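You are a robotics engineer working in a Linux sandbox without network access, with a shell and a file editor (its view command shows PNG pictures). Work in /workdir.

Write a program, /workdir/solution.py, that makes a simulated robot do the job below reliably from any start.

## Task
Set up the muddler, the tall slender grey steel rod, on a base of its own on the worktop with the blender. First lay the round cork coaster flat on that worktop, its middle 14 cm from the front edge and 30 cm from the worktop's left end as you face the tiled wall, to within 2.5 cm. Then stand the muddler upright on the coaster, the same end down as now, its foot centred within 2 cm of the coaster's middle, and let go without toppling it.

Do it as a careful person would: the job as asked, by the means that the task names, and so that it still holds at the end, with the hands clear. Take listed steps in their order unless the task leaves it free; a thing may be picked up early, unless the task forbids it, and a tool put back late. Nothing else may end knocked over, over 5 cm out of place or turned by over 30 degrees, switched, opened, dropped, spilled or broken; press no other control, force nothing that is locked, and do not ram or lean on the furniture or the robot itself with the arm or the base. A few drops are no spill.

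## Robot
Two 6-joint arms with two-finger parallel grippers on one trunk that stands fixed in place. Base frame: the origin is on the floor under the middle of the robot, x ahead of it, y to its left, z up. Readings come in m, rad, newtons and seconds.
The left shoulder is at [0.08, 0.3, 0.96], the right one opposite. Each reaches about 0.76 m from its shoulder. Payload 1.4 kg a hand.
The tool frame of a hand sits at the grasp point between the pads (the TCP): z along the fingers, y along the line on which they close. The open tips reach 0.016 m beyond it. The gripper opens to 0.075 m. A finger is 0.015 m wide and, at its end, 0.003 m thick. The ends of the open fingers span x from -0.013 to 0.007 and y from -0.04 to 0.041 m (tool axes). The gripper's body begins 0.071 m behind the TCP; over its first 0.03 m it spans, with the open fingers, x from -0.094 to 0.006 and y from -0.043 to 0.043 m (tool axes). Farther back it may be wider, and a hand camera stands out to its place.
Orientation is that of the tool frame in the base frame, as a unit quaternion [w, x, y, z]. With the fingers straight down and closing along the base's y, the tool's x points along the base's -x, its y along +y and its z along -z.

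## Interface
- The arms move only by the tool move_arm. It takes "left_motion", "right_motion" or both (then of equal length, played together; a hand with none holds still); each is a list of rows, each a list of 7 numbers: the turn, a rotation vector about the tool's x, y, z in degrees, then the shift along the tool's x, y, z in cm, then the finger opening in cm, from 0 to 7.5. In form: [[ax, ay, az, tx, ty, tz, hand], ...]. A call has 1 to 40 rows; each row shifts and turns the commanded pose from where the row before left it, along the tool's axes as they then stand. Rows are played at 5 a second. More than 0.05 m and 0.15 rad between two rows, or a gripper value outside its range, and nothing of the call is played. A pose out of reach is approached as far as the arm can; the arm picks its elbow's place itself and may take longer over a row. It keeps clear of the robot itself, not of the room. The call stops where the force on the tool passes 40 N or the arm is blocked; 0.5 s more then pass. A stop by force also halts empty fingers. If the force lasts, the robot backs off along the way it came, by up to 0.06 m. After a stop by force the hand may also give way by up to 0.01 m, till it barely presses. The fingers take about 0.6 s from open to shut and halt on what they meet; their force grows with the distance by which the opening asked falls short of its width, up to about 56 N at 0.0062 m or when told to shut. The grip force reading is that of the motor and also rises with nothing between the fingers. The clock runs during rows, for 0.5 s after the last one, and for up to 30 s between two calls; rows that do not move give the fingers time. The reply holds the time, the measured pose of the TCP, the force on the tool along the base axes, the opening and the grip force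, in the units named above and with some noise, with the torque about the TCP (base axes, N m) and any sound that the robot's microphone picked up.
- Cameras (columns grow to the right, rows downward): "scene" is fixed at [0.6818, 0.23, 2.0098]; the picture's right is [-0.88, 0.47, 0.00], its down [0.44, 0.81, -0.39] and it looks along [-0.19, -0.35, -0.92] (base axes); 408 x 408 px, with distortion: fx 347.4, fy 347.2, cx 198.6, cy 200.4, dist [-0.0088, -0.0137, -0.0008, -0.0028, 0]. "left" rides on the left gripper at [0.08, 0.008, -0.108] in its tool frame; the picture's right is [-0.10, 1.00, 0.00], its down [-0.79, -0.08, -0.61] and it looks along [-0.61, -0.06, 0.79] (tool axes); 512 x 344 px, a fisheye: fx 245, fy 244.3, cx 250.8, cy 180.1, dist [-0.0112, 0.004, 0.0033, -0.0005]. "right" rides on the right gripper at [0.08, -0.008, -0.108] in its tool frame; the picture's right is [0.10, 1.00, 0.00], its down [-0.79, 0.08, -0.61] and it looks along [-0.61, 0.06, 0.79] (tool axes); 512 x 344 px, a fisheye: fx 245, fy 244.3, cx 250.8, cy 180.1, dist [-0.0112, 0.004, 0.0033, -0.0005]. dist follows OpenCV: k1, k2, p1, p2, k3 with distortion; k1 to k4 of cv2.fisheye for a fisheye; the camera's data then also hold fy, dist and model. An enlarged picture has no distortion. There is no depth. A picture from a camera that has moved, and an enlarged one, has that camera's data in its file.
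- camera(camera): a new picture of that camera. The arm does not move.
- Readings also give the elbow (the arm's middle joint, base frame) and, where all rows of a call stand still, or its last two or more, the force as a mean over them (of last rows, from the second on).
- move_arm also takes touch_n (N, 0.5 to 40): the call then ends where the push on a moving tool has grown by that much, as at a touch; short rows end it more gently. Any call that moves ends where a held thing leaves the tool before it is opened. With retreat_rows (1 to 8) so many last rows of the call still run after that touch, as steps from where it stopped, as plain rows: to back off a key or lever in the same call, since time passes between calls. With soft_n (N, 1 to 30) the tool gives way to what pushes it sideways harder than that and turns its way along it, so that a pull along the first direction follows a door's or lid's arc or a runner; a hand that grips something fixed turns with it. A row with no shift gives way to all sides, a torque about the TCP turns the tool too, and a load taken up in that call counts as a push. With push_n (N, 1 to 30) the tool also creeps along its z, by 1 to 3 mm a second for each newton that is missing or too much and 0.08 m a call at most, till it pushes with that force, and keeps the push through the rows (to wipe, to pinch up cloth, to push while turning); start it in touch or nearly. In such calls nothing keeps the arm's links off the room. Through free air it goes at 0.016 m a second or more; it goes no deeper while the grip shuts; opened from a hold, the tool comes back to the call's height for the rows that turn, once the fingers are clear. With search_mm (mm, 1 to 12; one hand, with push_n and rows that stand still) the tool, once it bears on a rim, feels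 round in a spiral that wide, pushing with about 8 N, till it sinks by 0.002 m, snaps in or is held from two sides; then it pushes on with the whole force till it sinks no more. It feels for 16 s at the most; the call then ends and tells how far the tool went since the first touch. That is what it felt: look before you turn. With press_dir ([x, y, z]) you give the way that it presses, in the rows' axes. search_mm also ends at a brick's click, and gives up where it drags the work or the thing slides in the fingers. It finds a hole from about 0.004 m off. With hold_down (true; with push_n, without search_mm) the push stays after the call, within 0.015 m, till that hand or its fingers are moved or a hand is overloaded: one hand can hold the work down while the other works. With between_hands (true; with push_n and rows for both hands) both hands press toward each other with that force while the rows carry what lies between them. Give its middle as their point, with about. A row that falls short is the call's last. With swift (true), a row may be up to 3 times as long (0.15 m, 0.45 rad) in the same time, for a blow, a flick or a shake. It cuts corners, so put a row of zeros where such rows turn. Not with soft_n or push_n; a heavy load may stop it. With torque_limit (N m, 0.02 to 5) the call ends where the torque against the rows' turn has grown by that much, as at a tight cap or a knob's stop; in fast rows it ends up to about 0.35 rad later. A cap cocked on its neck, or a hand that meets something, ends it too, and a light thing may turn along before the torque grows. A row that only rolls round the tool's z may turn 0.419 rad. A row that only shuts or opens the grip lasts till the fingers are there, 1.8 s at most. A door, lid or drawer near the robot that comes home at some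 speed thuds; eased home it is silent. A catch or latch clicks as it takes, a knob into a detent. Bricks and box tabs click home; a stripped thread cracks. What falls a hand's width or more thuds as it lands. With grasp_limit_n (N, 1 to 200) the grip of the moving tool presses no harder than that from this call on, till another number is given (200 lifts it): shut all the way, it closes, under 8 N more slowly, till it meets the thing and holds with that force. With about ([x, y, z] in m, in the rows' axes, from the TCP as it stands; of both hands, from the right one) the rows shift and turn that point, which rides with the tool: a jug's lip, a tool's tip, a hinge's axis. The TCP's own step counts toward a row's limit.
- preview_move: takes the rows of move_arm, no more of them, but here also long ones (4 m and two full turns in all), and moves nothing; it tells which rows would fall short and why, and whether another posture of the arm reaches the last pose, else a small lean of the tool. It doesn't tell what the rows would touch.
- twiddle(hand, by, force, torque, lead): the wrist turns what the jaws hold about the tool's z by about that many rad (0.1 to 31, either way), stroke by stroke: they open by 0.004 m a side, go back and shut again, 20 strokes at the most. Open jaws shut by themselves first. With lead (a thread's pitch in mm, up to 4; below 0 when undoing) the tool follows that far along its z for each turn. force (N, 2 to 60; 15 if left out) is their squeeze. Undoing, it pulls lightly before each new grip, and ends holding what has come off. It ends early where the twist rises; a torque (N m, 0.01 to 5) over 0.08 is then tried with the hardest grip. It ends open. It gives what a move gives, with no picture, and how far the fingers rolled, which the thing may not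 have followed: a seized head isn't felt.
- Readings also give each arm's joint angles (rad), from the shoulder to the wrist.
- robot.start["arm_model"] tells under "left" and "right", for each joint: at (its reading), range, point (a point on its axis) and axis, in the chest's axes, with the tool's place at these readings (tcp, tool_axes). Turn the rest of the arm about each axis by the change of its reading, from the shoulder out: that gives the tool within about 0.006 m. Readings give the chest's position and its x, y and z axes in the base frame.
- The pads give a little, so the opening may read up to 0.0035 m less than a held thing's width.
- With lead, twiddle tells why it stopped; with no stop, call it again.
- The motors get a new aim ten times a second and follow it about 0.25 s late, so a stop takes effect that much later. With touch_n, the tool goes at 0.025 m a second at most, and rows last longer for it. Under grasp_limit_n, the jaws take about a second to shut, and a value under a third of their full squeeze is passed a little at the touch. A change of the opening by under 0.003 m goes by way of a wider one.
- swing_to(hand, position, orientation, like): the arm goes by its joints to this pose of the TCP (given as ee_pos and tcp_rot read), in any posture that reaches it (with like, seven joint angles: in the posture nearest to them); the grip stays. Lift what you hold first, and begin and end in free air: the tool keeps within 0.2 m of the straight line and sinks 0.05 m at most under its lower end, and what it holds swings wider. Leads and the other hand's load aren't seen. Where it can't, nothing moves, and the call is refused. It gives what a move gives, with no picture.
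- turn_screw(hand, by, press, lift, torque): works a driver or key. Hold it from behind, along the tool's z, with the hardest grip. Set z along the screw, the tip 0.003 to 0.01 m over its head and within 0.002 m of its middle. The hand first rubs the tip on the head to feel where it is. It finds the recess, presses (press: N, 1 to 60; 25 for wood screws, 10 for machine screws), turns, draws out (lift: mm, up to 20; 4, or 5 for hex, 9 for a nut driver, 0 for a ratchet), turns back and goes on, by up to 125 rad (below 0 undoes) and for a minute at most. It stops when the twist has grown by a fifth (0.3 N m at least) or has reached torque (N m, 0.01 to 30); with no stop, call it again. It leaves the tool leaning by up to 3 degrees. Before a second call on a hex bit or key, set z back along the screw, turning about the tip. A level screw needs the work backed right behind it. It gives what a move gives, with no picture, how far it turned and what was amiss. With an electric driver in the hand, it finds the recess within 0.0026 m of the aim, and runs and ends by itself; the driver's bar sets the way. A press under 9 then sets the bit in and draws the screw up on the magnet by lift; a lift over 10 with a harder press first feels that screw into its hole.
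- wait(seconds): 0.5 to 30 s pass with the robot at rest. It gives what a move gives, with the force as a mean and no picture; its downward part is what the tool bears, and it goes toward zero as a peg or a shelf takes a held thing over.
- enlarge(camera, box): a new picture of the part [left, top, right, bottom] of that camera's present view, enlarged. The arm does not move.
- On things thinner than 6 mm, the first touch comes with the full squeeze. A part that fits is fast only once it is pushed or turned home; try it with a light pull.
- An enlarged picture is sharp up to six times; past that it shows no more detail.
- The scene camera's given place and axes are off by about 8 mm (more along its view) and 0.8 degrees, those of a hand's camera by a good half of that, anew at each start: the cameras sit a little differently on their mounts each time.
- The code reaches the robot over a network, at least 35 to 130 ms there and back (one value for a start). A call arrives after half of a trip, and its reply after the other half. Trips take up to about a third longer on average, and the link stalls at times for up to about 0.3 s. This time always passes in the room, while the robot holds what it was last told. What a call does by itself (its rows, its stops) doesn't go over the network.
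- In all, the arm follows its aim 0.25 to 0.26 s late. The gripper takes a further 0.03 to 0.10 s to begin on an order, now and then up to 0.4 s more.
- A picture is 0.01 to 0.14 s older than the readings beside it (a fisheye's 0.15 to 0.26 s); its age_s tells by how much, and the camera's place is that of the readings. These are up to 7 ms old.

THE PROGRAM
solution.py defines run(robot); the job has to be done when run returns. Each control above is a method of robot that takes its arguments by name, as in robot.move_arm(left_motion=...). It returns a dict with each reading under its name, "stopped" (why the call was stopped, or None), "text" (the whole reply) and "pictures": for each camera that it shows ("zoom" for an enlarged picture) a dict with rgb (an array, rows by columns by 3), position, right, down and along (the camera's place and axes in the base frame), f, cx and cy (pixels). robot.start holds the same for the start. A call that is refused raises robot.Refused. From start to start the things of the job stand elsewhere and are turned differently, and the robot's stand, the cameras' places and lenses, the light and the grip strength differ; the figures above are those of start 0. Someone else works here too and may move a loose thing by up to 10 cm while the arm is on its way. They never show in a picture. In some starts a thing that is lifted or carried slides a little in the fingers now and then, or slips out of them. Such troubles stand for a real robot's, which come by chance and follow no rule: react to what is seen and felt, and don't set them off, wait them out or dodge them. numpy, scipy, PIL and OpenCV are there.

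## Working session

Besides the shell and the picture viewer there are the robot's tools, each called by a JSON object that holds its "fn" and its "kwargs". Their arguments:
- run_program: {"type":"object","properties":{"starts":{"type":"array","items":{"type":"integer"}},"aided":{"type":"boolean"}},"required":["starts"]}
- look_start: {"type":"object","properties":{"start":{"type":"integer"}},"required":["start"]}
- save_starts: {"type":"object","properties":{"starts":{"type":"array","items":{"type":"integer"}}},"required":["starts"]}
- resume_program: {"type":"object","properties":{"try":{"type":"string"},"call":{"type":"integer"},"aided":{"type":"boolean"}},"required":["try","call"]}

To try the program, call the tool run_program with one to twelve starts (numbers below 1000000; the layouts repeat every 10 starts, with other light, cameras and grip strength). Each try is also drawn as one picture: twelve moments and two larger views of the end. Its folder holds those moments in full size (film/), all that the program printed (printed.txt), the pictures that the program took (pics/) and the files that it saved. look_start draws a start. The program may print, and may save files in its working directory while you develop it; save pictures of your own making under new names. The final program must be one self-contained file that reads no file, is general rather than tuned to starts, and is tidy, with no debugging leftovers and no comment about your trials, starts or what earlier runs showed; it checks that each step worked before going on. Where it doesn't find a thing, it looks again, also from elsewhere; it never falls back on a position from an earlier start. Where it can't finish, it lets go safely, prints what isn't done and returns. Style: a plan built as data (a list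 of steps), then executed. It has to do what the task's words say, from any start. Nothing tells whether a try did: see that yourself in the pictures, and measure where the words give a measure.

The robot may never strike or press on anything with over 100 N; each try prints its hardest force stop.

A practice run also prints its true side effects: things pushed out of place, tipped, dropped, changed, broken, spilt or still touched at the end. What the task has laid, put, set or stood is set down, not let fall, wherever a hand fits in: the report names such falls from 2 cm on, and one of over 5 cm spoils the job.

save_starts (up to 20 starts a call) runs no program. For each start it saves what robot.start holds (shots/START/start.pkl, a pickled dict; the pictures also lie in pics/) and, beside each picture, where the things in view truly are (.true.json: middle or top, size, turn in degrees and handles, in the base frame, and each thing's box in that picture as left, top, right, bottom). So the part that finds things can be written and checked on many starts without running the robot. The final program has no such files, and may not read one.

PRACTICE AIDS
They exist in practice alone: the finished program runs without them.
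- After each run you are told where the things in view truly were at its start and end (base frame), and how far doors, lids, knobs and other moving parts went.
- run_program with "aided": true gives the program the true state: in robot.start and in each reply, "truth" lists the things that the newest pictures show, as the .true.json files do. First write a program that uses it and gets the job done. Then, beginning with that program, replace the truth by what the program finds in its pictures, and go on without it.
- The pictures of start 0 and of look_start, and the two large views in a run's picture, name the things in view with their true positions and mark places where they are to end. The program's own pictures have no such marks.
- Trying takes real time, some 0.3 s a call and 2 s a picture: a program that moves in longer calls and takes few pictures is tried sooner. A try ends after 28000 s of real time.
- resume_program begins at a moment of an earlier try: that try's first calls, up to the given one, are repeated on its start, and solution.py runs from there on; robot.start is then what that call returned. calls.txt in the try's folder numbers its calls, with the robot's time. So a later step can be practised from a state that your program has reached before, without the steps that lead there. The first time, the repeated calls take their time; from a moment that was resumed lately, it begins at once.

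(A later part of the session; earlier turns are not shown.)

```bash
cd /workdir && ls && ls src dev runs && cat src/a_head.py src/b_view.py
```

```text
dev
pics
runs
shots
solution.py
src
start0
dev:
a.png
build.sh
cams.py
common.py
e1.py
e2.py
e3.py
e4.py
e5.py
e6.py
lib.py
lib2.py
log.py
m0.png
m1.png
mont.py
o1.py
ov.py
t1.py
t2.py
t3.py
t4.py
tile.py
tr.sh
x1.py

runs:
002_start1
003_start0
004_start0
005_start1
006_start2
006_start3
007_start3
008_start1
008_start2
009_start1
009_start3
009_start4
012_start0
012_start1
012_start13
012_start15
012_start2
012_start3
012_start4
012_start5
012_start6
012_start7
012_start8
012_start9
013_start1
013_start15
013_start3
013_start4
013_start8

src:
a_head.py
b_view.py
c_top.py
d_coaster.py
f_arm.py
g_job.py
"""Slide the cork coaster to its place on the worktop, then stand the muddler on it."""
from dataclasses import dataclass

import cv2
import numpy as np
from scipy.optimize import least_squares
from scipy.spatial.transform import Rotation

# The job: the coaster's middle from the front edge and from the left end (m).
FROM_FRONT, FROM_LEFT = 0.14, 0.30

# Sizes of the things (m).
TOP = 0.91
COASTER_RADIUS, COASTER_THICKNESS = 0.05, 0.006
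MUDDLER_HEIGHT, HEAD_HEIGHT, HEAD_RADIUS = 0.205, 0.035, 0.018

# Finger openings (cm).
OPEN, SHUT = 7.5, 0.0

# The coaster is wider than the gripper, so it is slid with the side of the shut fingertips.
SLIDE_PITCH = 50
TIP_AHEAD, TIP_BELOW = 0.004, 0.02
CONTACT = COASTER_RADIUS + 0.004
RUN_UP = 0.018
MAX_SLANT = np.radians(25)
SLIDE_HEADINGS = {"left": np.radians(range(-45, 46, 5)), "right": np.radians(range(-20, 41, 5))}

UP = np.array([0.0, 0.0, 1.0])


class GiveUp(Exception):
    """A step cannot be finished."""


class Interrupted(Exception):
    """A move or a try at a step did not go as planned."""


# ---------------------------------------------------------------- geometry

def flat(heading):
    """The level unit vector with this heading."""
    return np.stack([np.cos(heading), np.sin(heading), np.zeros_like(heading)], -1)


def heading_of(vector):
    return np.arctan2(vector[1], vector[0])


def wrapped(angle):
    return (angle + np.pi) % (2 * np.pi) - np.pi


def at_height(point, z):
    return np.array([point[0], point[1], z])


def apart(a, b):
    """The level distance between two points."""
    return np.hypot(a[0] - b[0], a[1] - b[1])


def turn_matrix(vector):
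    return Rotation.from_rotvec(vector).as_matrix()


def turn_vector(matrix):
    return Rotation.from_matrix(matrix).as_rotvec()


def hand_axes(heading, pitch):
    """Tool axes with the fingers pitched down by so many degrees, closing on a level line."""
    pitch = np.radians(pitch)
    z = np.cos(pitch) * flat(heading) - np.sin(pitch) * UP
    y = np.cross(UP, flat(heading))
    return np.column_stack([np.cross(y, z), y, z])


# ---------------------------------------------------------------- pictures

class View:
    """A picture with its camera."""

    def __init__(self, picture):
        self.rgb = np.asarray(picture["rgb"], np.float32) / 255
        self.position = np.array(picture["position"], float)
        self.axes = np.column_stack([picture[k] for k in ("right", "down", "along")]).astype(float)
        self.focal = np.array([picture["f"], picture.get("fy", picture["f"])], float)
        self.centre = np.array([picture["cx"], picture["cy"]], float)
        self.fisheye = picture.get("model") == "fisheye"
        self.dist = np.array(picture.get("dist", np.zeros(5)), float)

    def turn(self, matrix, pivot):
        """Correct the camera's pose by a turn about the pivot."""
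        self.axes = matrix @ self.axes
        self.position = pivot + matrix @ (self.position - pivot)

    def _fisheye_gain(self, angle):
        return 1 + sum(k * angle ** (2 * i + 2) for i, k in enumerate(self.dist))

    def project(self, points):
        x, y, z = np.moveaxis((points - self.position) @ self.axes, -1, 0)
        if self.fisheye:
            off_axis = np.hypot(x, y) + 1e-12
            angle = np.arctan2(off_axis, z)
            scale = angle * self._fisheye_gain(angle) / off_axis
            a, b = x * scale, y * scale
        else:
            k1, k2, p1, p2, k3 = self.dist
            x, y = x / np.maximum(z, 1e-3), y / np.maximum(z, 1e-3)
            r = np.minimum(x * x + y * y, 1.0)
            scale = 1 + k1 * r + k2 * r ** 2 + k3 * r ** 3
            a = x * scale + 2 * p1 * x * y + p2 * (r + 2 * x * x)
            b = y * scale + p1 * (r + 2 * y * y) + 2 * p2 * x * y
        return self.centre + self.focal * np.stack([a, b], -1)

    def rays(self, pixels):
        """Unit directions, in the base frame, of the pixels of a hand camera."""
        plane = (pixels - self.centre) / self.focal
        radius = angle = np.linalg.norm(plane, axis=-1, keepdims=True) + 1e-12
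        for _ in range(5):
            angle = radius / self._fisheye_gain(angle)
        return np.concatenate([plane / radius * np.sin(angle), np.cos(angle)], -1) @ self.axes.T

    def at_pixels(self, pixels):
        """Colours at a two-dimensional array of pixels; NaN outside the picture."""
        return cv2.remap(self.rgb, pixels.astype(np.float32), None, cv2.INTER_LINEAR,
                         borderValue=(np.nan,) * 3)

    def colours(self, points):
        return self.at_pixels(self.project(points))


def upright_correction(view):
    """The turn that lines a hand picture's straight edges up with the room's axes."""
    grey = cv2.resize(np.uint8(view.rgb.mean(2) * 255), None, fx=2, fy=2, interpolation=cv2.INTER_CUBIC)
    found = cv2.createLineSegmentDetector(cv2.LSD_REFINE_STD, 0.8, 0.6, 1.0).detect(grey)[0]
    if found is None:
        return np.eye(3)
    ends = (found.reshape(-1, 2, 2) + 0.5) / 2 - 0.5
    length = np.linalg.norm(ends[:, 0] - ends[:, 1], axis=1)
    across, down = (ends.mean(1) - view.centre).T
    on_gripper = (down > -40) & (np.abs(across) < 75 + (down + 40) * 0.95)
    keep = (length > 8) & (np.hypot(across, down) < 245) & ~on_gripper
    normals = np.cross(view.rays(ends[keep, 0]), view.rays(ends[keep, 1]))
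    normals /= np.linalg.norm(normals, axis=1, keepdims=True)
    turn = np.eye(3)
    for spread in np.radians([6, 5, 4, 3, 3, 2, 2, 1.5, 1.5, 1, 1, 1, 1, 1]):
        turned = normals @ turn.T
        axis = np.eye(3)[np.abs(turned).argmin(1)]
        misfit = (turned * axis).sum(1)
        slope = np.cross(turned, axis)
        weighted = slope.T * np.minimum(length[keep], 40) / 10 / (1 + (misfit / spread) ** 2) ** 2
        step = np.linalg.solve(weighted @ slope + 0.1 * np.eye(3), weighted @ misfit + 0.1 * turn_vector(turn))
        turn = turn_matrix(-step) @ turn
    return turn


def grid(origin, first, second, first_steps, second_steps):
    return origin + first_steps[:, None, None] * first + second_steps[None, :, None] * second


def blurred(values, rows, columns):
    return cv2.blur(np.asarray(values, np.float32), (columns, rows), borderType=cv2.BORDER_REPLICATE)
```

```bash
cd /workdir && cat src/c_top.py src/d_coaster.py
```

```text
# ---------------------------------------------------------------- the worktop

@dataclass
class Worktop:
    """The front left corner, and the unit vectors towards the wall and along the front edge."""
    corner: np.ndarray
    inward: np.ndarray
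    rightward: np.ndarray

    def point(self, depth, along):
        return self.corner + depth * self.inward + along * self.rightward

    def measure(self, points):
        """Distances from the front edge and from the left end."""
        return (points - self.corner) @ self.inward, (points - self.corner) @ self.rightward

    def under(self, points, margin=0.0):
        depth, along = self.measure(points)
        return (depth > margin) & (along > margin)


def tone(colours):
    """Lightness and two tints, scaled so that a step of 1 is a plain difference."""
    red, green, blue = np.moveaxis(np.log(colours + 0.04), -1, 0)
    return np.stack([(red + green + blue) / 3 / 0.5, (red + green - 2 * blue) / 0.3, (red - green) / 0.15], -1)


def find_worktop(view):
    """The worktop in a scene picture, or None."""
    ahead = view.colours(grid(TOP * UP, flat(0.0), flat(np.pi / 2), np.arange(0.45, 0.85, 0.004),
                              np.arange(-0.3, 0.2, 0.004)))
    stone = np.nanmedian(tone(blurred(ahead, 5, 5)).reshape(-1, 3), axis=0)

    def unlike_stone(colours):
        return np.linalg.norm(tone(blurred(colours, 3, 9)) - stone, axis=-1)

    def stone_ends(colours):
        unlike = unlike_stone(colours)
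        outside, inside = np.roll(unlike, 2, 0), np.roll(unlike, -2, 0)
        return np.tanh((outside - inside) / 1.5) / (1 + (np.roll(unlike, -4, 0) / 1.2) ** 4)

    def sharpness(colours):
        slope = np.linalg.norm(np.gradient(blurred(colours, 3, 9), axis=0), axis=-1)
        return slope / (slope.max(0) + 0.01) / (1 + (np.roll(unlike_stone(colours), -6, 0) / 1.5) ** 4)

    def best_line(measure, start, along, inward, offsets):
        colours = view.colours(grid(start, inward, along, offsets, np.arange(0.01, 0.5, 0.003)))
        seen = blurred(np.isnan(colours[..., 0]), 9, 9) < 1e-3
        strength = (measure(np.nan_to_num(colours)) * seen).mean(1)[4:-4]
        return strength.max(), start + offsets[4:-4][strength.argmax()] * inward

    def best_corner(measure, start, yaws, offsets):
        fits = []
        for yaw in yaws:
            inward, rightward = flat(yaw), flat(yaw - np.pi / 2)
            front, corner = best_line(measure, start, rightward, inward, offsets)
            left, corner = best_line(measure, corner, inward, rightward, offsets)
            fits.append((front + left, min(front, left), Worktop(corner, inward, rightward)))
        return max(fits, key=lambda fit: fit[0])[1:]

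    strength, rough = best_corner(stone_ends, np.array([0.42, 0.25, TOP]), np.radians(np.arange(-8, 8.1, 0.8)),
                                  np.arange(-0.25, 0.25, 0.003))
    if strength < 0.1:
        return None
    yaws = heading_of(rough.inward) + np.radians(np.arange(-1.2, 1.3, 0.2))
    worktop = best_corner(sharpness, rough.corner, yaws, np.arange(-0.018, 0.02, 0.001))[1]
    worktop.strength = strength
    return worktop


# ---------------------------------------------------------------- the coaster

def corkiness(colours):
    red, green, blue = np.moveaxis(colours, -1, 0)
    return np.minimum(red, 1.3 * green) - blue


def fit_coaster(view, guess, height_doubt):
    """Fit the rim near the guess. Gives the middle of the top face and the share of the rim that was seen."""
    angles = np.linspace(0, 2 * np.pi, 72, endpoint=False)
    outward = flat(angles)
    middle = np.array(guess, float)
    for reach in (0.016, 0.009, 0.005):
        facing = outward @ (view.position - middle) > COASTER_RADIUS
        rim = COASTER_RADIUS * outward - np.outer(facing, UP) * COASTER_THICKNESS / 2
        pixels = view.project(middle + rim)
        along = np.roll(pixels, -1, 0) - np.roll(pixels, 1, 0)
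        along /= np.linalg.norm(along, axis=1, keepdims=True)
        normal = along[:, ::-1] * [1, -1]
        normal *= np.sign(((pixels - view.project(middle)) * normal).sum(1, keepdims=True))
        per_metre = view.focal[0] / np.linalg.norm(middle - view.position)
        offsets = np.linspace(-1, 1, 41) * max(3.0, reach * per_metre)
        cork = np.mean([corkiness(view.at_pixels((pixels + side * along)[:, None] + offsets[:, None] * normal[:, None]))
                        for side in (-1, 0, 1)], axis=0)
        level = np.nanmedian(corkiness(view.colours(middle + np.array([0.5, 0.7])[:, None, None] * rim)))
        if not level > 0.1:
            return middle, 0.0
        cork = blurred(np.nan_to_num(np.clip(cork / level, 0, 0.9), nan=0.5), 1, 5)
        drop = cork[:, :-8] - cork[:, 8:]
        clear = drop.max(1) > 0.25
        edge = pixels + offsets[4:-4][drop.argmax(1)][:, None] * normal
        weight = clear * np.where(facing, 0.4, 1.0)

        def misses(point):
            return ((view.project(point + rim) - edge) * normal).sum(1)

        def residuals(point):
            return np.append(weight * misses(point), (point[2] - guess[2]) / height_doubt)

        middle = least_squares(residuals, middle, loss="soft_l1", f_scale=0.7, x_scale=0.01).x
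    return middle, np.mean(clear & (np.abs(misses(middle)) < max(1.0, 0.002 * per_metre)))


def find_coaster(view, near, reach, allowed=None, height_doubt=1e-4, least_seen=0.4):
    """The middle of the coaster's top face within reach of a point, or None."""
    pitch = 0.003
    steps = np.arange(-reach - 0.07, reach + 0.07, pitch)
    points = grid(near, flat(0.0), flat(np.pi / 2), steps, steps)
    cork = np.nan_to_num(np.clip(corkiness(view.colours(points)), 0, 0.35)).astype(np.float32)
    radius = np.hypot(*np.mgrid[-23:24, -23:24]) * pitch
    disc, ring = radius < COASTER_RADIUS - 0.004, np.abs(radius - COASTER_RADIUS - 0.011) < 0.007
    score = cv2.filter2D(cork, -1, disc / disc.sum() - ring / ring.sum())
    score[np.linalg.norm(points - near, axis=-1) > reach] = 0
    if allowed is not None:
        score[~allowed(points)] = 0
    if score.max() < 0.05:
        return None
    middle, seen = fit_coaster(view, points[np.unravel_index(score.argmax(), score.shape)], height_doubt)
    find_coaster.info = (round(float(score.max()), 2), round(float(seen), 2))
    return middle if seen > least_seen else None
```

```bash
cd /workdir && cat src/f_arm.py src/g_job.py
```

```text
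# ---------------------------------------------------------------- the arms

class Arm:
    """One arm. Orientations are the true ones, as far as its camera has shown how the readings are skewed."""

    def __init__(self, robot, side):
        self.robot, self.side = robot, side
        self.reading = robot.start
        joints = np.array(robot.start["arm_model"][side]["point"]) + robot.start["chest position"]
        self.base = at_height(joints[0], joints[1][2])
        self.skew = np.eye(3)
        self.grip = OPEN
        self.aim, self.aim_axes = self.point, self.read_axes
        self.lead = np.zeros(3)

    @property
    def point(self):
        return np.array(self.reading[self.side + "_ee_pos"])

    @property
    def read_axes(self):
        return Rotation.from_quat(np.roll(self.reading[self.side + "_tcp_rot"], -1)).as_matrix()

    @property
    def axes(self):
        return self.read_axes @ self.skew

    @property
    def opening(self):
        return self.reading[self.side + "_opening"]

    def heading_to(self, point):
        return heading_of(point - self.base)

    def reaches(self, point, axes):
        """Whether the pose leaves the elbow a little bent and the wrist well inside its range."""
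        wrist = point - 0.044 * axes[:, 0] - 0.167 * axes[:, 2]
        out = flat(self.heading_to(wrist))
        in_plane = out * (axes[:, 2] @ out) + UP * axes[2, 2]
        forearm_end = wrist - 0.0737 * in_plane / np.linalg.norm(in_plane)
        return np.linalg.norm(forearm_end - self.base - 0.02 * out) < 0.5 and np.linalg.norm(in_plane) > 0.5

    def send(self, aim, aim_axes, step=0.03, pause=0):
        """Move the commanded pose on a straight line, then hold for so many rows."""
        turn = turn_vector(self.aim_axes.T @ aim_axes)
        count = max(1, int(np.ceil(max(np.linalg.norm(aim - self.aim) / step, np.linalg.norm(turn) / 0.1))))
        rows = [[*np.degrees(turn / count),
                 *(self.aim_axes @ turn_matrix(turn * i / count)).T @ (aim - self.aim) / count * 100, self.grip]
                for i in range(count)]
        rows = np.array(rows + [[0] * 6 + [self.grip]] * pause, float).tolist()
        self.aim, self.aim_axes = aim, aim_axes
        for first in range(0, len(rows), 40):
            self.reading = self.robot.move_arm(**{self.side + "_motion": rows[first:first + 40]})
            if self.reading["stopped"] or "out of reach" in self.reading["text"]:
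                self.aim, self.aim_axes = self.point, self.read_axes
                raise Interrupted(self.reading["stopped"] or "a pose was out of reach")

    def shift(self, by, step=0.03):
        self.send(self.aim + by, self.aim_axes, step)

    def trim(self, point, axes, times):
        """Make up for the give in the joints."""
        for _ in range(times):
            turn = turn_vector(axes @ self.axes.T)
            if np.linalg.norm(point - self.point) < 0.003 and np.linalg.norm(turn) < 0.015:
                break
            self.send(self.aim + point - self.point, turn_matrix(turn) @ self.aim_axes, 0.01)

    def go(self, point, axes, step=0.03, trims=0):
        self.lead = np.zeros(3)
        self.send(point, axes @ self.skew.T, step)
        self.trim(point, axes, trims)

    def set_fingers(self, grip, pause=0):
        self.grip = grip
        self.send(self.aim, self.aim_axes, pause=pause)

    def look(self, relevel=True):
        """A picture of the hand's camera, with its pose corrected."""
        self.reading = self.robot.wait(seconds=0.5)
        view = View(self.robot.camera(camera=self.side)["pictures"][self.side])
        view.turn(self.axes @ self.read_axes.T, self.point)
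        if relevel:
            correction = upright_correction(view)
            view.turn(correction, self.point)
            self.skew = self.read_axes.T @ correction @ self.axes
        return view

    def feel_down(self, expected, doubt):
        """Sink in small steps till the hand bears on something near the expected height.

        Gives how far the hand trailed its command while it was still free, or None if it met nothing.
        """
        stalls, trailing = 0, 0.005
        while self.point[2] > expected - doubt and self.point[2] - self.aim[2] < 0.03:
            before = self.point[2]
            self.shift(-0.004 * UP)
            if before - self.point[2] > 0.0015:
                stalls, trailing = 0, self.point[2] - self.aim[2]
            elif self.point[2] < expected + doubt:
                stalls += 1
                if stalls == 2:
                    return trailing
        return None

    def skim(self, point, axes, sink):
        """Take a short step along the worktop, with the command never more than sink below the hand."""
        aim = point + self.lead
        aim[2] = max(aim[2], self.point[2] - sink)
        self.send(aim, turn_matrix(0.5 * turn_vector(axes @ self.axes.T)) @ self.aim_axes, 0.005)
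        self.lead = np.clip(aim - point + (point - self.point) * [0.5, 0.5, 0.8], -0.012, 0.012)

    def rest(self):
        """Rise clear of the worktop and draw back in front of the shoulder, facing the tiles."""
        if self.point[2] < TOP + 0.08:
            inward = max(0.0, apart(self.point, self.base) - 0.5) / 2 * flat(self.heading_to(self.point))
            self.go(at_height(self.point - inward, TOP + 0.085), self.axes)
        self.go(at_height(self.base + [0.24, 0, 0], TOP + 0.18), hand_axes(0.0, 20))


# ---------------------------------------------------------------- the job

@dataclass
class Stroke:
    """One straight slide of the coaster: the arm, the hand's heading, and the shift."""
    arm: Arm
    heading: float
    shift: np.ndarray

    @property
    def axes(self):
        return hand_axes(self.heading, SLIDE_PITCH)

    @property
    def direction(self):
        return flat(heading_of(self.shift))

    def tcp_for(self, tip):
        return tip - TIP_AHEAD * flat(self.heading) + TIP_BELOW * UP

    def steer(self, remaining):
        """The direction nearest to the remaining way in which the fingers' side can push."""
        square = self.heading + np.copysign(np.pi / 2, wrapped(heading_of(self.shift) - self.heading))
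        limit = MAX_SLANT + np.radians(10)
        return flat(square + np.clip(wrapped(heading_of(remaining) - square), -limit, limit))


def stroke_between(arms, start, end):
    """The handiest stroke from one place of the coaster's middle to another, with its awkwardness."""
    best = np.inf, None
    for arm in arms:
        for heading in SLIDE_HEADINGS[arm.side]:
            stroke = Stroke(arm, heading, (end - start) * [1, 1, 0])
            slant = abs(abs(wrapped(heading_of(stroke.shift) - heading)) - np.pi / 2)
            awkwardness = slant + 0.8 * abs(heading - arm.heading_to(end))
            if slant > MAX_SLANT or awkwardness >= best[0]:
                continue
            tips = start, start - (CONTACT + RUN_UP) * stroke.direction, end - CONTACT * stroke.direction
            spare = 0.012 * flat(arm.heading_to(end)) + 0.015 * UP
            if all(arm.reaches(stroke.tcp_for(tip) + spare, stroke.axes) for tip in tips):
                best = awkwardness, stroke
    return best


def next_stroke(arms, worktop, start, goal):
    """The stroke to the goal, or else the first of two that meet in the strip along the front edge."""
    stroke = stroke_between(arms, start, goal)[1]
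    if stroke is not None:
        return stroke
    best = np.inf, None
    for depth in np.arange(0.07, FROM_FRONT + 0.011, 0.01):
        for along in np.arange(0.08, FROM_LEFT + 0.021, 0.015):
            via = at_height(worktop.point(depth, along), goal[2])
            if min(apart(start, via), apart(via, goal)) < 0.02:
                continue
            first, stroke = stroke_between(arms, start, via)
            if first < best[0]:
                cost = first + stroke_between(arms, via, goal)[0] + 10 * (apart(start, via) + apart(via, goal))
                best = min(best, (cost, stroke), key=lambda choice: choice[0])
    return best[1]


class Job:
    def __init__(self, robot):
        self.robot = robot
        self.arms = self.left, self.right = Arm(robot, "left"), Arm(robot, "right")
        self.worktop = None
        self.coaster = None
        self.offsets = {arm.side: np.zeros(3) for arm in self.arms}

    @property
    def goal(self):
        return self.worktop.point(FROM_FRONT, FROM_LEFT) + COASTER_THICKNESS * UP

    def scene(self):
        return View(self.robot.camera(camera="scene")["pictures"]["scene"])

    def search_scene(self, finder, what):
        """Look with the scene camera; if need be again, with the left hand out of the way."""
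        found = finder(self.scene())
        for heading in (-0.9, 0.4):
            if found is None:
                self.left.go(at_height(self.left.base + 0.24 * flat(heading), TOP + 0.18), hand_axes(heading, 20))
                found = finder(self.scene())
                self.left.rest()
        if found is None:
            raise GiveUp(f"{what} is not to be seen")
        return found

    def ready_arms(self):
        for arm in self.arms:
            arm.rest()
            arm.look()

    def survey_worktop(self):
        self.worktop = self.search_scene(find_worktop, "the worktop's corner")

    def locate_coaster(self):
        self.coaster = self.search_scene(
            lambda view: find_coaster(view, self.goal, 0.45, self.worktop.under), "the coaster")

    def touch_coaster(self, stroke):
        """Find the coaster with the hand's camera and feel the height of its top.

        Gives its middle, the height of the TCP with the tips on the worktop, and a light downward lead.
        """
        arm, axes = stroke.arm, stroke.axes
        expected = self.coaster + self.offsets[arm.side]
        arm.grip = SHUT
        arm.go(expected - 0.04 * flat(stroke.heading) + 0.085 * UP, axes)
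        middle = find_coaster(arm.look(), expected, 0.12, height_doubt=0.01)
        if middle is None:
            raise Interrupted("the hand's camera does not show the coaster")
        self.offsets[arm.side] = (middle - self.coaster) * [1, 1, 0]
        if apart(middle, expected) > 0.035:
            raise Interrupted("the coaster is not where it was expected")
        probe = stroke.tcp_for(middle)
        arm.go(probe + 0.022 * UP, axes, step=0.02)
        trailing = arm.feel_down(probe[2], 0.018)
        if trailing is None:
            raise Interrupted("the fingertips did not find the coaster's top")
        height = arm.point[2] - COASTER_THICKNESS
        now = find_coaster(arm.look(relevel=False), middle, 0.03, height_doubt=0.005)
        if now is None or apart(now, middle) > 0.02:
            raise Interrupted("the coaster has been moved")
        return now, height, np.clip(trailing, 0.005, 0.009)

    def slide(self, stroke):
        """Set the fingertips down beside the coaster and steer it along by what the cameras show."""
        arm, axes, direction = stroke.arm, stroke.axes, stroke.direction
        middle, height, sink = self.touch_coaster(stroke)
        target = middle + stroke.shift

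        def step_to(tip):
            # Beyond the slab's edge the tips stay just above its level; on it they rest lightly.
            on_slab = self.worktop.under(arm.point - self.offsets[arm.side], 0.008)
            arm.skim(at_height(stroke.tcp_for(tip), height + (-0.004 if on_slab else 0.0025)), axes, sink)

        start = at_height(stroke.tcp_for(middle - (CONTACT + RUN_UP) * direction), height)
        arm.go(arm.point + 0.022 * UP, axes, step=0.011)
        arm.go(start + 0.022 * UP, axes, step=0.015)
        for above in (0.012, 0.006, 0.003):
            arm.skim(start + above * UP, axes, 0.015)
        for gap in (0.66, 0.33, 0.0):
            step_to(middle - (CONTACT + gap * RUN_UP) * direction)

        for _ in range(int(np.linalg.norm(stroke.shift) / 0.02) + 6):
            middle, seen = fit_coaster(arm.look(relevel=False), middle, 0.003)
            if seen < 0.35 or abs(apart(stroke.tcp_for(middle), arm.point) - CONTACT) > 0.018:
                raise Interrupted("the coaster is no longer at the fingertips")
            if apart(target, middle) < 0.05:
                overhead = find_coaster(self.scene(), middle - self.offsets[arm.side], 0.03, least_seen=0.6)
                if overhead is not None:
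                    target = middle + self.coaster + stroke.shift - overhead
            remaining = (target - middle) * [1, 1, 0]
            if np.linalg.norm(remaining) > 0.02:
                direction = stroke.steer(remaining)
            if remaining @ direction < 0.003:
                break
            middle = middle + min(0.02, remaining @ direction) * direction
            step_to(middle - CONTACT * direction)
        arm.go(arm.point - 0.012 * direction - 0.01 * flat(stroke.heading) + 0.03 * UP, axes, step=0.01)

    def lay_coaster(self):
        for tries in range(10):
            self.locate_coaster()
            miss = apart(self.goal, self.coaster)
            if miss < (0.010 if tries < 4 else 0.016):
                return
            stroke = next_stroke(self.arms, self.worktop, self.coaster, self.goal)
            if stroke is None:
                raise GiveUp("the coaster is out of reach")
            try:
                self.slide(stroke)
            except Interrupted as reason:
                print("Sliding again:", reason)
            stroke.arm.rest()
        raise GiveUp("the coaster does not come to its place")
```

```bash
cd /workdir && cat dev/x1.py dev/log.py dev/tr.sh dev/build.sh; cat dev/e3.py
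```

```text
def run(robot):
    job = Job(robot)
    job.ready_arms(); job.survey_worktop()
    try: job.lay_coaster()
    except GiveUp as e: print('GAVE UP', e)
    R = job.right
    R.rest(); R.look()
    R.go(np.array([0.33, -0.12, 1.09]), hand_axes(np.radians(-10), 20)); R.look()
    R.go(np.array([0.33, -0.40, 1.07]), hand_axes(np.radians(20), 20)); R.look()
    job.scene()
    for back in (0.13, 0.06, 0.0):
        m = np.array(robot.truth['steel muddler']['centre']); h = R.heading_to(m)
        pitch = 20 if apart(m, R.base) < 0.66 else 12
        R.go(at_height(m - back * flat(h), TOP + 0.14), hand_axes(h, pitch), step=0.02, trims=1); R.look()
        if apart(robot.truth['steel muddler']['centre'], m) > 0.005: print('MUDDLER MOVED', np.array(robot.truth['steel muddler']['centre']) - m, 'at', back); break

# ---- development only
import pickle, time
np.set_printoptions(precision=4, suppress=True, linewidth=160)
class Spy:
    def __init__(s, robot):
        s.r = robot; s.start = robot.start; s.Refused = robot.Refused; s.log = []; s.truth = {}; s.f = open('trace.txt', 'w'); s.note(robot.start); s.job = None; s.n = 0
    def note(s, r):
        s.truth.update({t['name']: t for t in r.get('truth', [])})
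    def say(s, *a):
        print(*a, file=s.f); s.f.flush()
    def brief(s):
        m, c = s.truth.get('steel muddler'), s.truth.get('coaster')
        return f"| C {c and c['centre'][:2]} M {m and (m['centre'], m['tilt'], m.get('foot_top_z'))}"
    def move_arm(s, **k):
        r = s.r.move_arm(**k); s.note(r); s.n += 1
        side = 'left' if 'left_motion' in k else 'right'; A = getattr(s.job, side)
        p = np.array(r[side + '_ee_pos'])
        s.say(s.n, side[0], r['clock'], p, 'lag', ((p - A.aim) * 1000).round(0), 'F', r[side + '_contact_force'], r[side + '_opening'], r[side + '_grasp_force'], s.brief(), r['stopped'] or '', 'OOR' if 'out of reach' in r['text'] else '', [l for l in r['text'].split('\n') if 'sound' in l or 'hear' in l] or '')
        return r
    def wait(s, **k):
        r = s.r.wait(**k); s.note(r); s.n += 1; return r
    def keep(s, r, name, cam):
        import inspect
        s.note(r); s.n += 1; A = getattr(s.job, cam, None) if cam != 'scene' else None
        tag = [f.function for f in inspect.stack()[2:6] if f.function not in ('look', 'scene')][0]
        s.log.append(dict(n=s.n, tag=tag, side=cam, zoom=name == 'zoom', cam=r['pictures'][name], truth=dict(s.truth), fresh=[t['name'] for t in r.get('truth', [])], pos=A and A.point, rot=A and A.read_rot_, skew=A and A.skew, grip=A and A.opening))
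        s.say(s.n, 'PICTURE', name, cam, tag, A and np.degrees(turn_vector(A.skew)).round(1), s.brief())
        return r
    def camera(s, camera): return s.keep(s.r.camera(camera=camera), camera, camera)
    def enlarge(s, camera, box): return s.keep(s.r.enlarge(camera=camera, box=box), 'zoom', camera)
Arm.read_rot_ = Arm.read_axes
_init = Job.__init__
def init(self, robot): robot.job = self; _init(self, robot)
Job.__init__ = init
_slide = Job.slide
def slide(self, s):
    msg = f"STROKE {s.arm.side} h={np.degrees(s.heading):.0f} shift={(s.shift[:2]*1000).round(0)}"
    print(msg); self.robot.say(msg); _slide(self, s)
Job.slide = slide
_loc = Job.locate_coaster
def loc(self):
    _loc(self); T = self.robot.truth; w = T.get('left back bar worktop'); c = T.get('coaster')
    msg = f"coaster off {((self.coaster-self.goal)[:2]*1000).round(0)}" + (f" true {((np.array(c['centre'][:2])-w['top'][:2]+[0.17,0.002])*1000).round(0)}" if w and c else '')
    print(msg); self.robot.say(msg)
Job.locate_coaster = loc
_fit = fit_coaster
SPY = []
def fit_coaster(view, guess, height_doubt):
    m, seen = _fit(view, guess, height_doubt); c = SPY[0].truth.get('coaster')
    SPY[0].say('   fit', m, 'seen %.2f' % seen, c and ((m - c['centre'] - [0, 0, 0.003]) * 1000).round(0)); return m, seen
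_run = run
def run(robot):
    spy = Spy(robot); SPY.append(spy)
    try: _run(spy)
    finally: pickle.dump(spy.log, open('log.pkl', 'wb'))
#!/bin/sh
# run from to [m]
if [ -n "$4" ]; then sed -n "$2,$3p" runs/$1/trace.txt | sed -e 's/  */ /g' -e 's/\[ /[/g' -e 's/\. / /g' -e 's/\.\]/]/g' -e 's/| C \[[^]]*\]/|/'; else
sed -n "$2,$3p" runs/$1/trace.txt | sed -e 's/  */ /g' -e 's/\[ /[/g' -e 's/\. / /g' -e 's/\.\]/]/g' -e 's/ M (.*)//' -e 's/ 0.07[0-9]* [0-9.]* |/ |/' -e 's/ M None//'; fi
#!/bin/sh
cd /workdir; cat src/[a-g]_*.py "$@" > solution.py; python -c "import ast;ast.parse(open('solution.py').read())"
LOG=[]
def shot(robot,tag,cam,A=None,box=None):
    r=robot.camera(camera=cam) if box is None else robot.enlarge(camera=cam,box=box)
    c=r['pictures'][cam if box is None else 'zoom']
    KNOWN.update(truth(r))
    LOG.append(dict(tag=tag,cam=c,truth=dict(KNOWN),side=cam,pos=A and A.pos,rot=A and A.read_rot,skew=A and A.skew,grip=A and A.get('opening')))
    return c
KNOWN={}
def where(n): return np.array(KNOWN[n]['centre'])
def skew(robot,A,tag):
    c=shot(robot,tag,A.side,A)
    E,sd=level(turned(c,A.rot@A.read_rot.T,A.pos)); A.skew=A.read_rot.T@E@A.rot
    print('  skew',tag,np.degrees(rv(A.skew)).round(2),sd.round(2))
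def rest(A): A.go(np.array([0.30,A.base[1],1.09]),hand_rot(0,np.radians(20)))
def run(robot):
    try: job(robot)
    finally: pickle.dump(LOG,open('log.pkl','wb'))
def job(robot):
    KNOWN.update(truth(robot.start))
    L,R=Arm(robot,'left'),Arm(robot,'right')
    for A in (L,R):
        if A.pos[2]<0.99: A.go(np.array([*A.pos[:2],0.995]),A.rot)
        rest(A); skew(robot,A,'rest_'+A.side)
    sc=shot(robot,'scene0','scene')
    w=np.array(KNOWN['left back bar worktop']['top']); goal=np.array([w[0]-0.17,w[1],0.913])
    for x0,x1 in ((0.26,0.56),(0.54,0.84)):
        for y0,y1 in ((-0.40,0.02),(0.0,0.42)):
            px=project(sc,np.array([[x,y,TOP] for x in (x0,x1) for y in (y0,y1)]))
            lo,hi=np.clip(px.min(0),0,408),np.clip(px.max(0),0,408)
            shot(robot,'tile','scene',box=[int(a) for a in (*lo,*hi)])
    for it in range(4):
        if it: shot(robot,'scene','scene')
        c=where('coaster'); print('COASTER off',((c-goal)*1000).round(0))
        if np.linalg.norm((goal-c)[:2])<0.008: break
        A=min((L,R),key=lambda A:(A.radius(c)>0.58,max(A.radius(c),A.radius(goal))))
        A.grip=0
        tcp=lambda c: c-A.out(c)*(0.015+0.009)+UP*0.018
        p=tcp(c); A.go(p+UP*0.07,A.facing(p,57)); shot(robot,'hover',A.side,A)
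        c=where('coaster'); p=tcp(c); A.go(p+UP*0.025,A.facing(p,57),trims=1,tol=0.006); shot(robot,'low',A.side,A)
        if np.linalg.norm(where('coaster')-c)>0.01:
            print('MOVED',where('coaster')-c); c=where('coaster'); p=tcp(c); A.go(p+UP*0.025,A.facing(p,57),trims=1,tol=0.006)
        A.go(p-UP*0.018,A.facing(p,57),step=0.008)
        if it==0: shot(robot,'press',A.side,A)
        p0=A.pos; c0=np.array(truth(A.r).get('coaster',KNOWN['coaster'])['centre'])
        q=p0+(goal-c0); over=A.radius(q)-0.56
        if over>0: q=q-A.out(q)*over
        A.go(q*[1,1,0]+UP*(p[2]-0.018),A.facing(q,57),step=0.01)
        for _ in range(3):
            e=(q-A.pos)*[1,1,0]
            if np.linalg.norm(e)<0.003: break
            A.command(A.aim[0]+e,A.aim[1],0.005); A.say(q)
        c1=np.array(truth(A.r).get('coaster',KNOWN['coaster'])['centre'])
        print('DRAG hand',((A.pos-p0)*1000).round(0),'coaster',((c1-c0)*1000).round(0))
        p=A.pos; A.command(p,A.read_rot,0.01); A.say()
        A.go(p+UP*0.05,A.facing(p,50),step=0.015)
        rest(A)
    R.grip=7.5; R.fingers(7.5); skew(robot,R,'viewA')
    R.go(np.array([0.33,-0.12,1.09]),hand_rot(np.radians(-10),np.radians(20))); skew(robot,R,'viewB')
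    c=where('coaster'); d=L.out(c); L.grip=7.5
    L.go((c-0.19*d)*[1,1,0]+UP*1.06,L.facing(c,45)); skew(robot,L,'watch')
    for back in (0.13,0.05,0.0):
        for _ in range(2):
            m=where('steel muddler'); rad=R.radius(m)
            pitch=20 if rad<0.66 else 15 if rad<0.68 else 10 if rad<0.70 else 5 if rad<0.715 else 0
            hgt=max(0.135,0.085+0.08*np.cos(np.radians(pitch))-0.108*np.sin(np.radians(pitch)))
            p=(m-(back-0.004)*R.out(m))*[1,1,0]+UP*(TOP+hgt)
            R.go(p,R.facing(m,pitch),step=0.03 if back>0.1 else 0.015,trims=0 if back>0.1 else 2); skew(robot,R,f'near{back}')
            if np.linalg.norm(where('steel muddler')-m)<0.005: break
            print('MOVED muddler',where('steel muddler')-m)
    R.fingers(4); R.fingers(0,2); z0=R.pos[2]; pitch=np.degrees(np.arcsin(-R.rot[2,2]))
    p=R.pos+UP*0.022; R.go(p,R.facing(p,pitch),step=0.006,trims=2,lead=UP*0.008); skew(robot,R,'lifted')
    lead=(R.aim[0]-R.pos)*UP; tilt=rv(R.read_rot.T@R.aim[1])*[0,1,0]
    c=where('coaster'); p=c*[1,1,0]+UP*(z0+0.022)
    R.command(p+lead,R.facing(p,pitch)@R.skew.T@rm(tilt),0.012); R.say(p,R.facing(p,pitch))
    for _ in range(2):
        e=p-R.pos; w=rv(R.facing(p,pitch)@R.rot.T)
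        R.command(R.aim[0]+e,rm(w)@R.aim[1],0.01); R.say(p,R.facing(p,pitch))
    shot(robot,'above',L.side,L); shot(robot,'aboveR',R.side,R)
    for k in range(8):
        R.command(R.aim[0]-UP*0.004,R.aim[1]); R.say(p,R.facing(p,pitch))
    shot(robot,'down',L.side,L); shot(robot,'down_scene','scene')
    g=R.get('opening')*100
    R.fingers(g+0.4,2); R.fingers(g+1.2); R.fingers(7.5)
    p=R.pos-0.12*R.out(c); R.go(p,R.facing(p,pitch),step=0.015)
    shot(robot,'done',L.side,L); skew(robot,R,'doneR')
    rest(R); rest(L); shot(robot,'end','scene')
```

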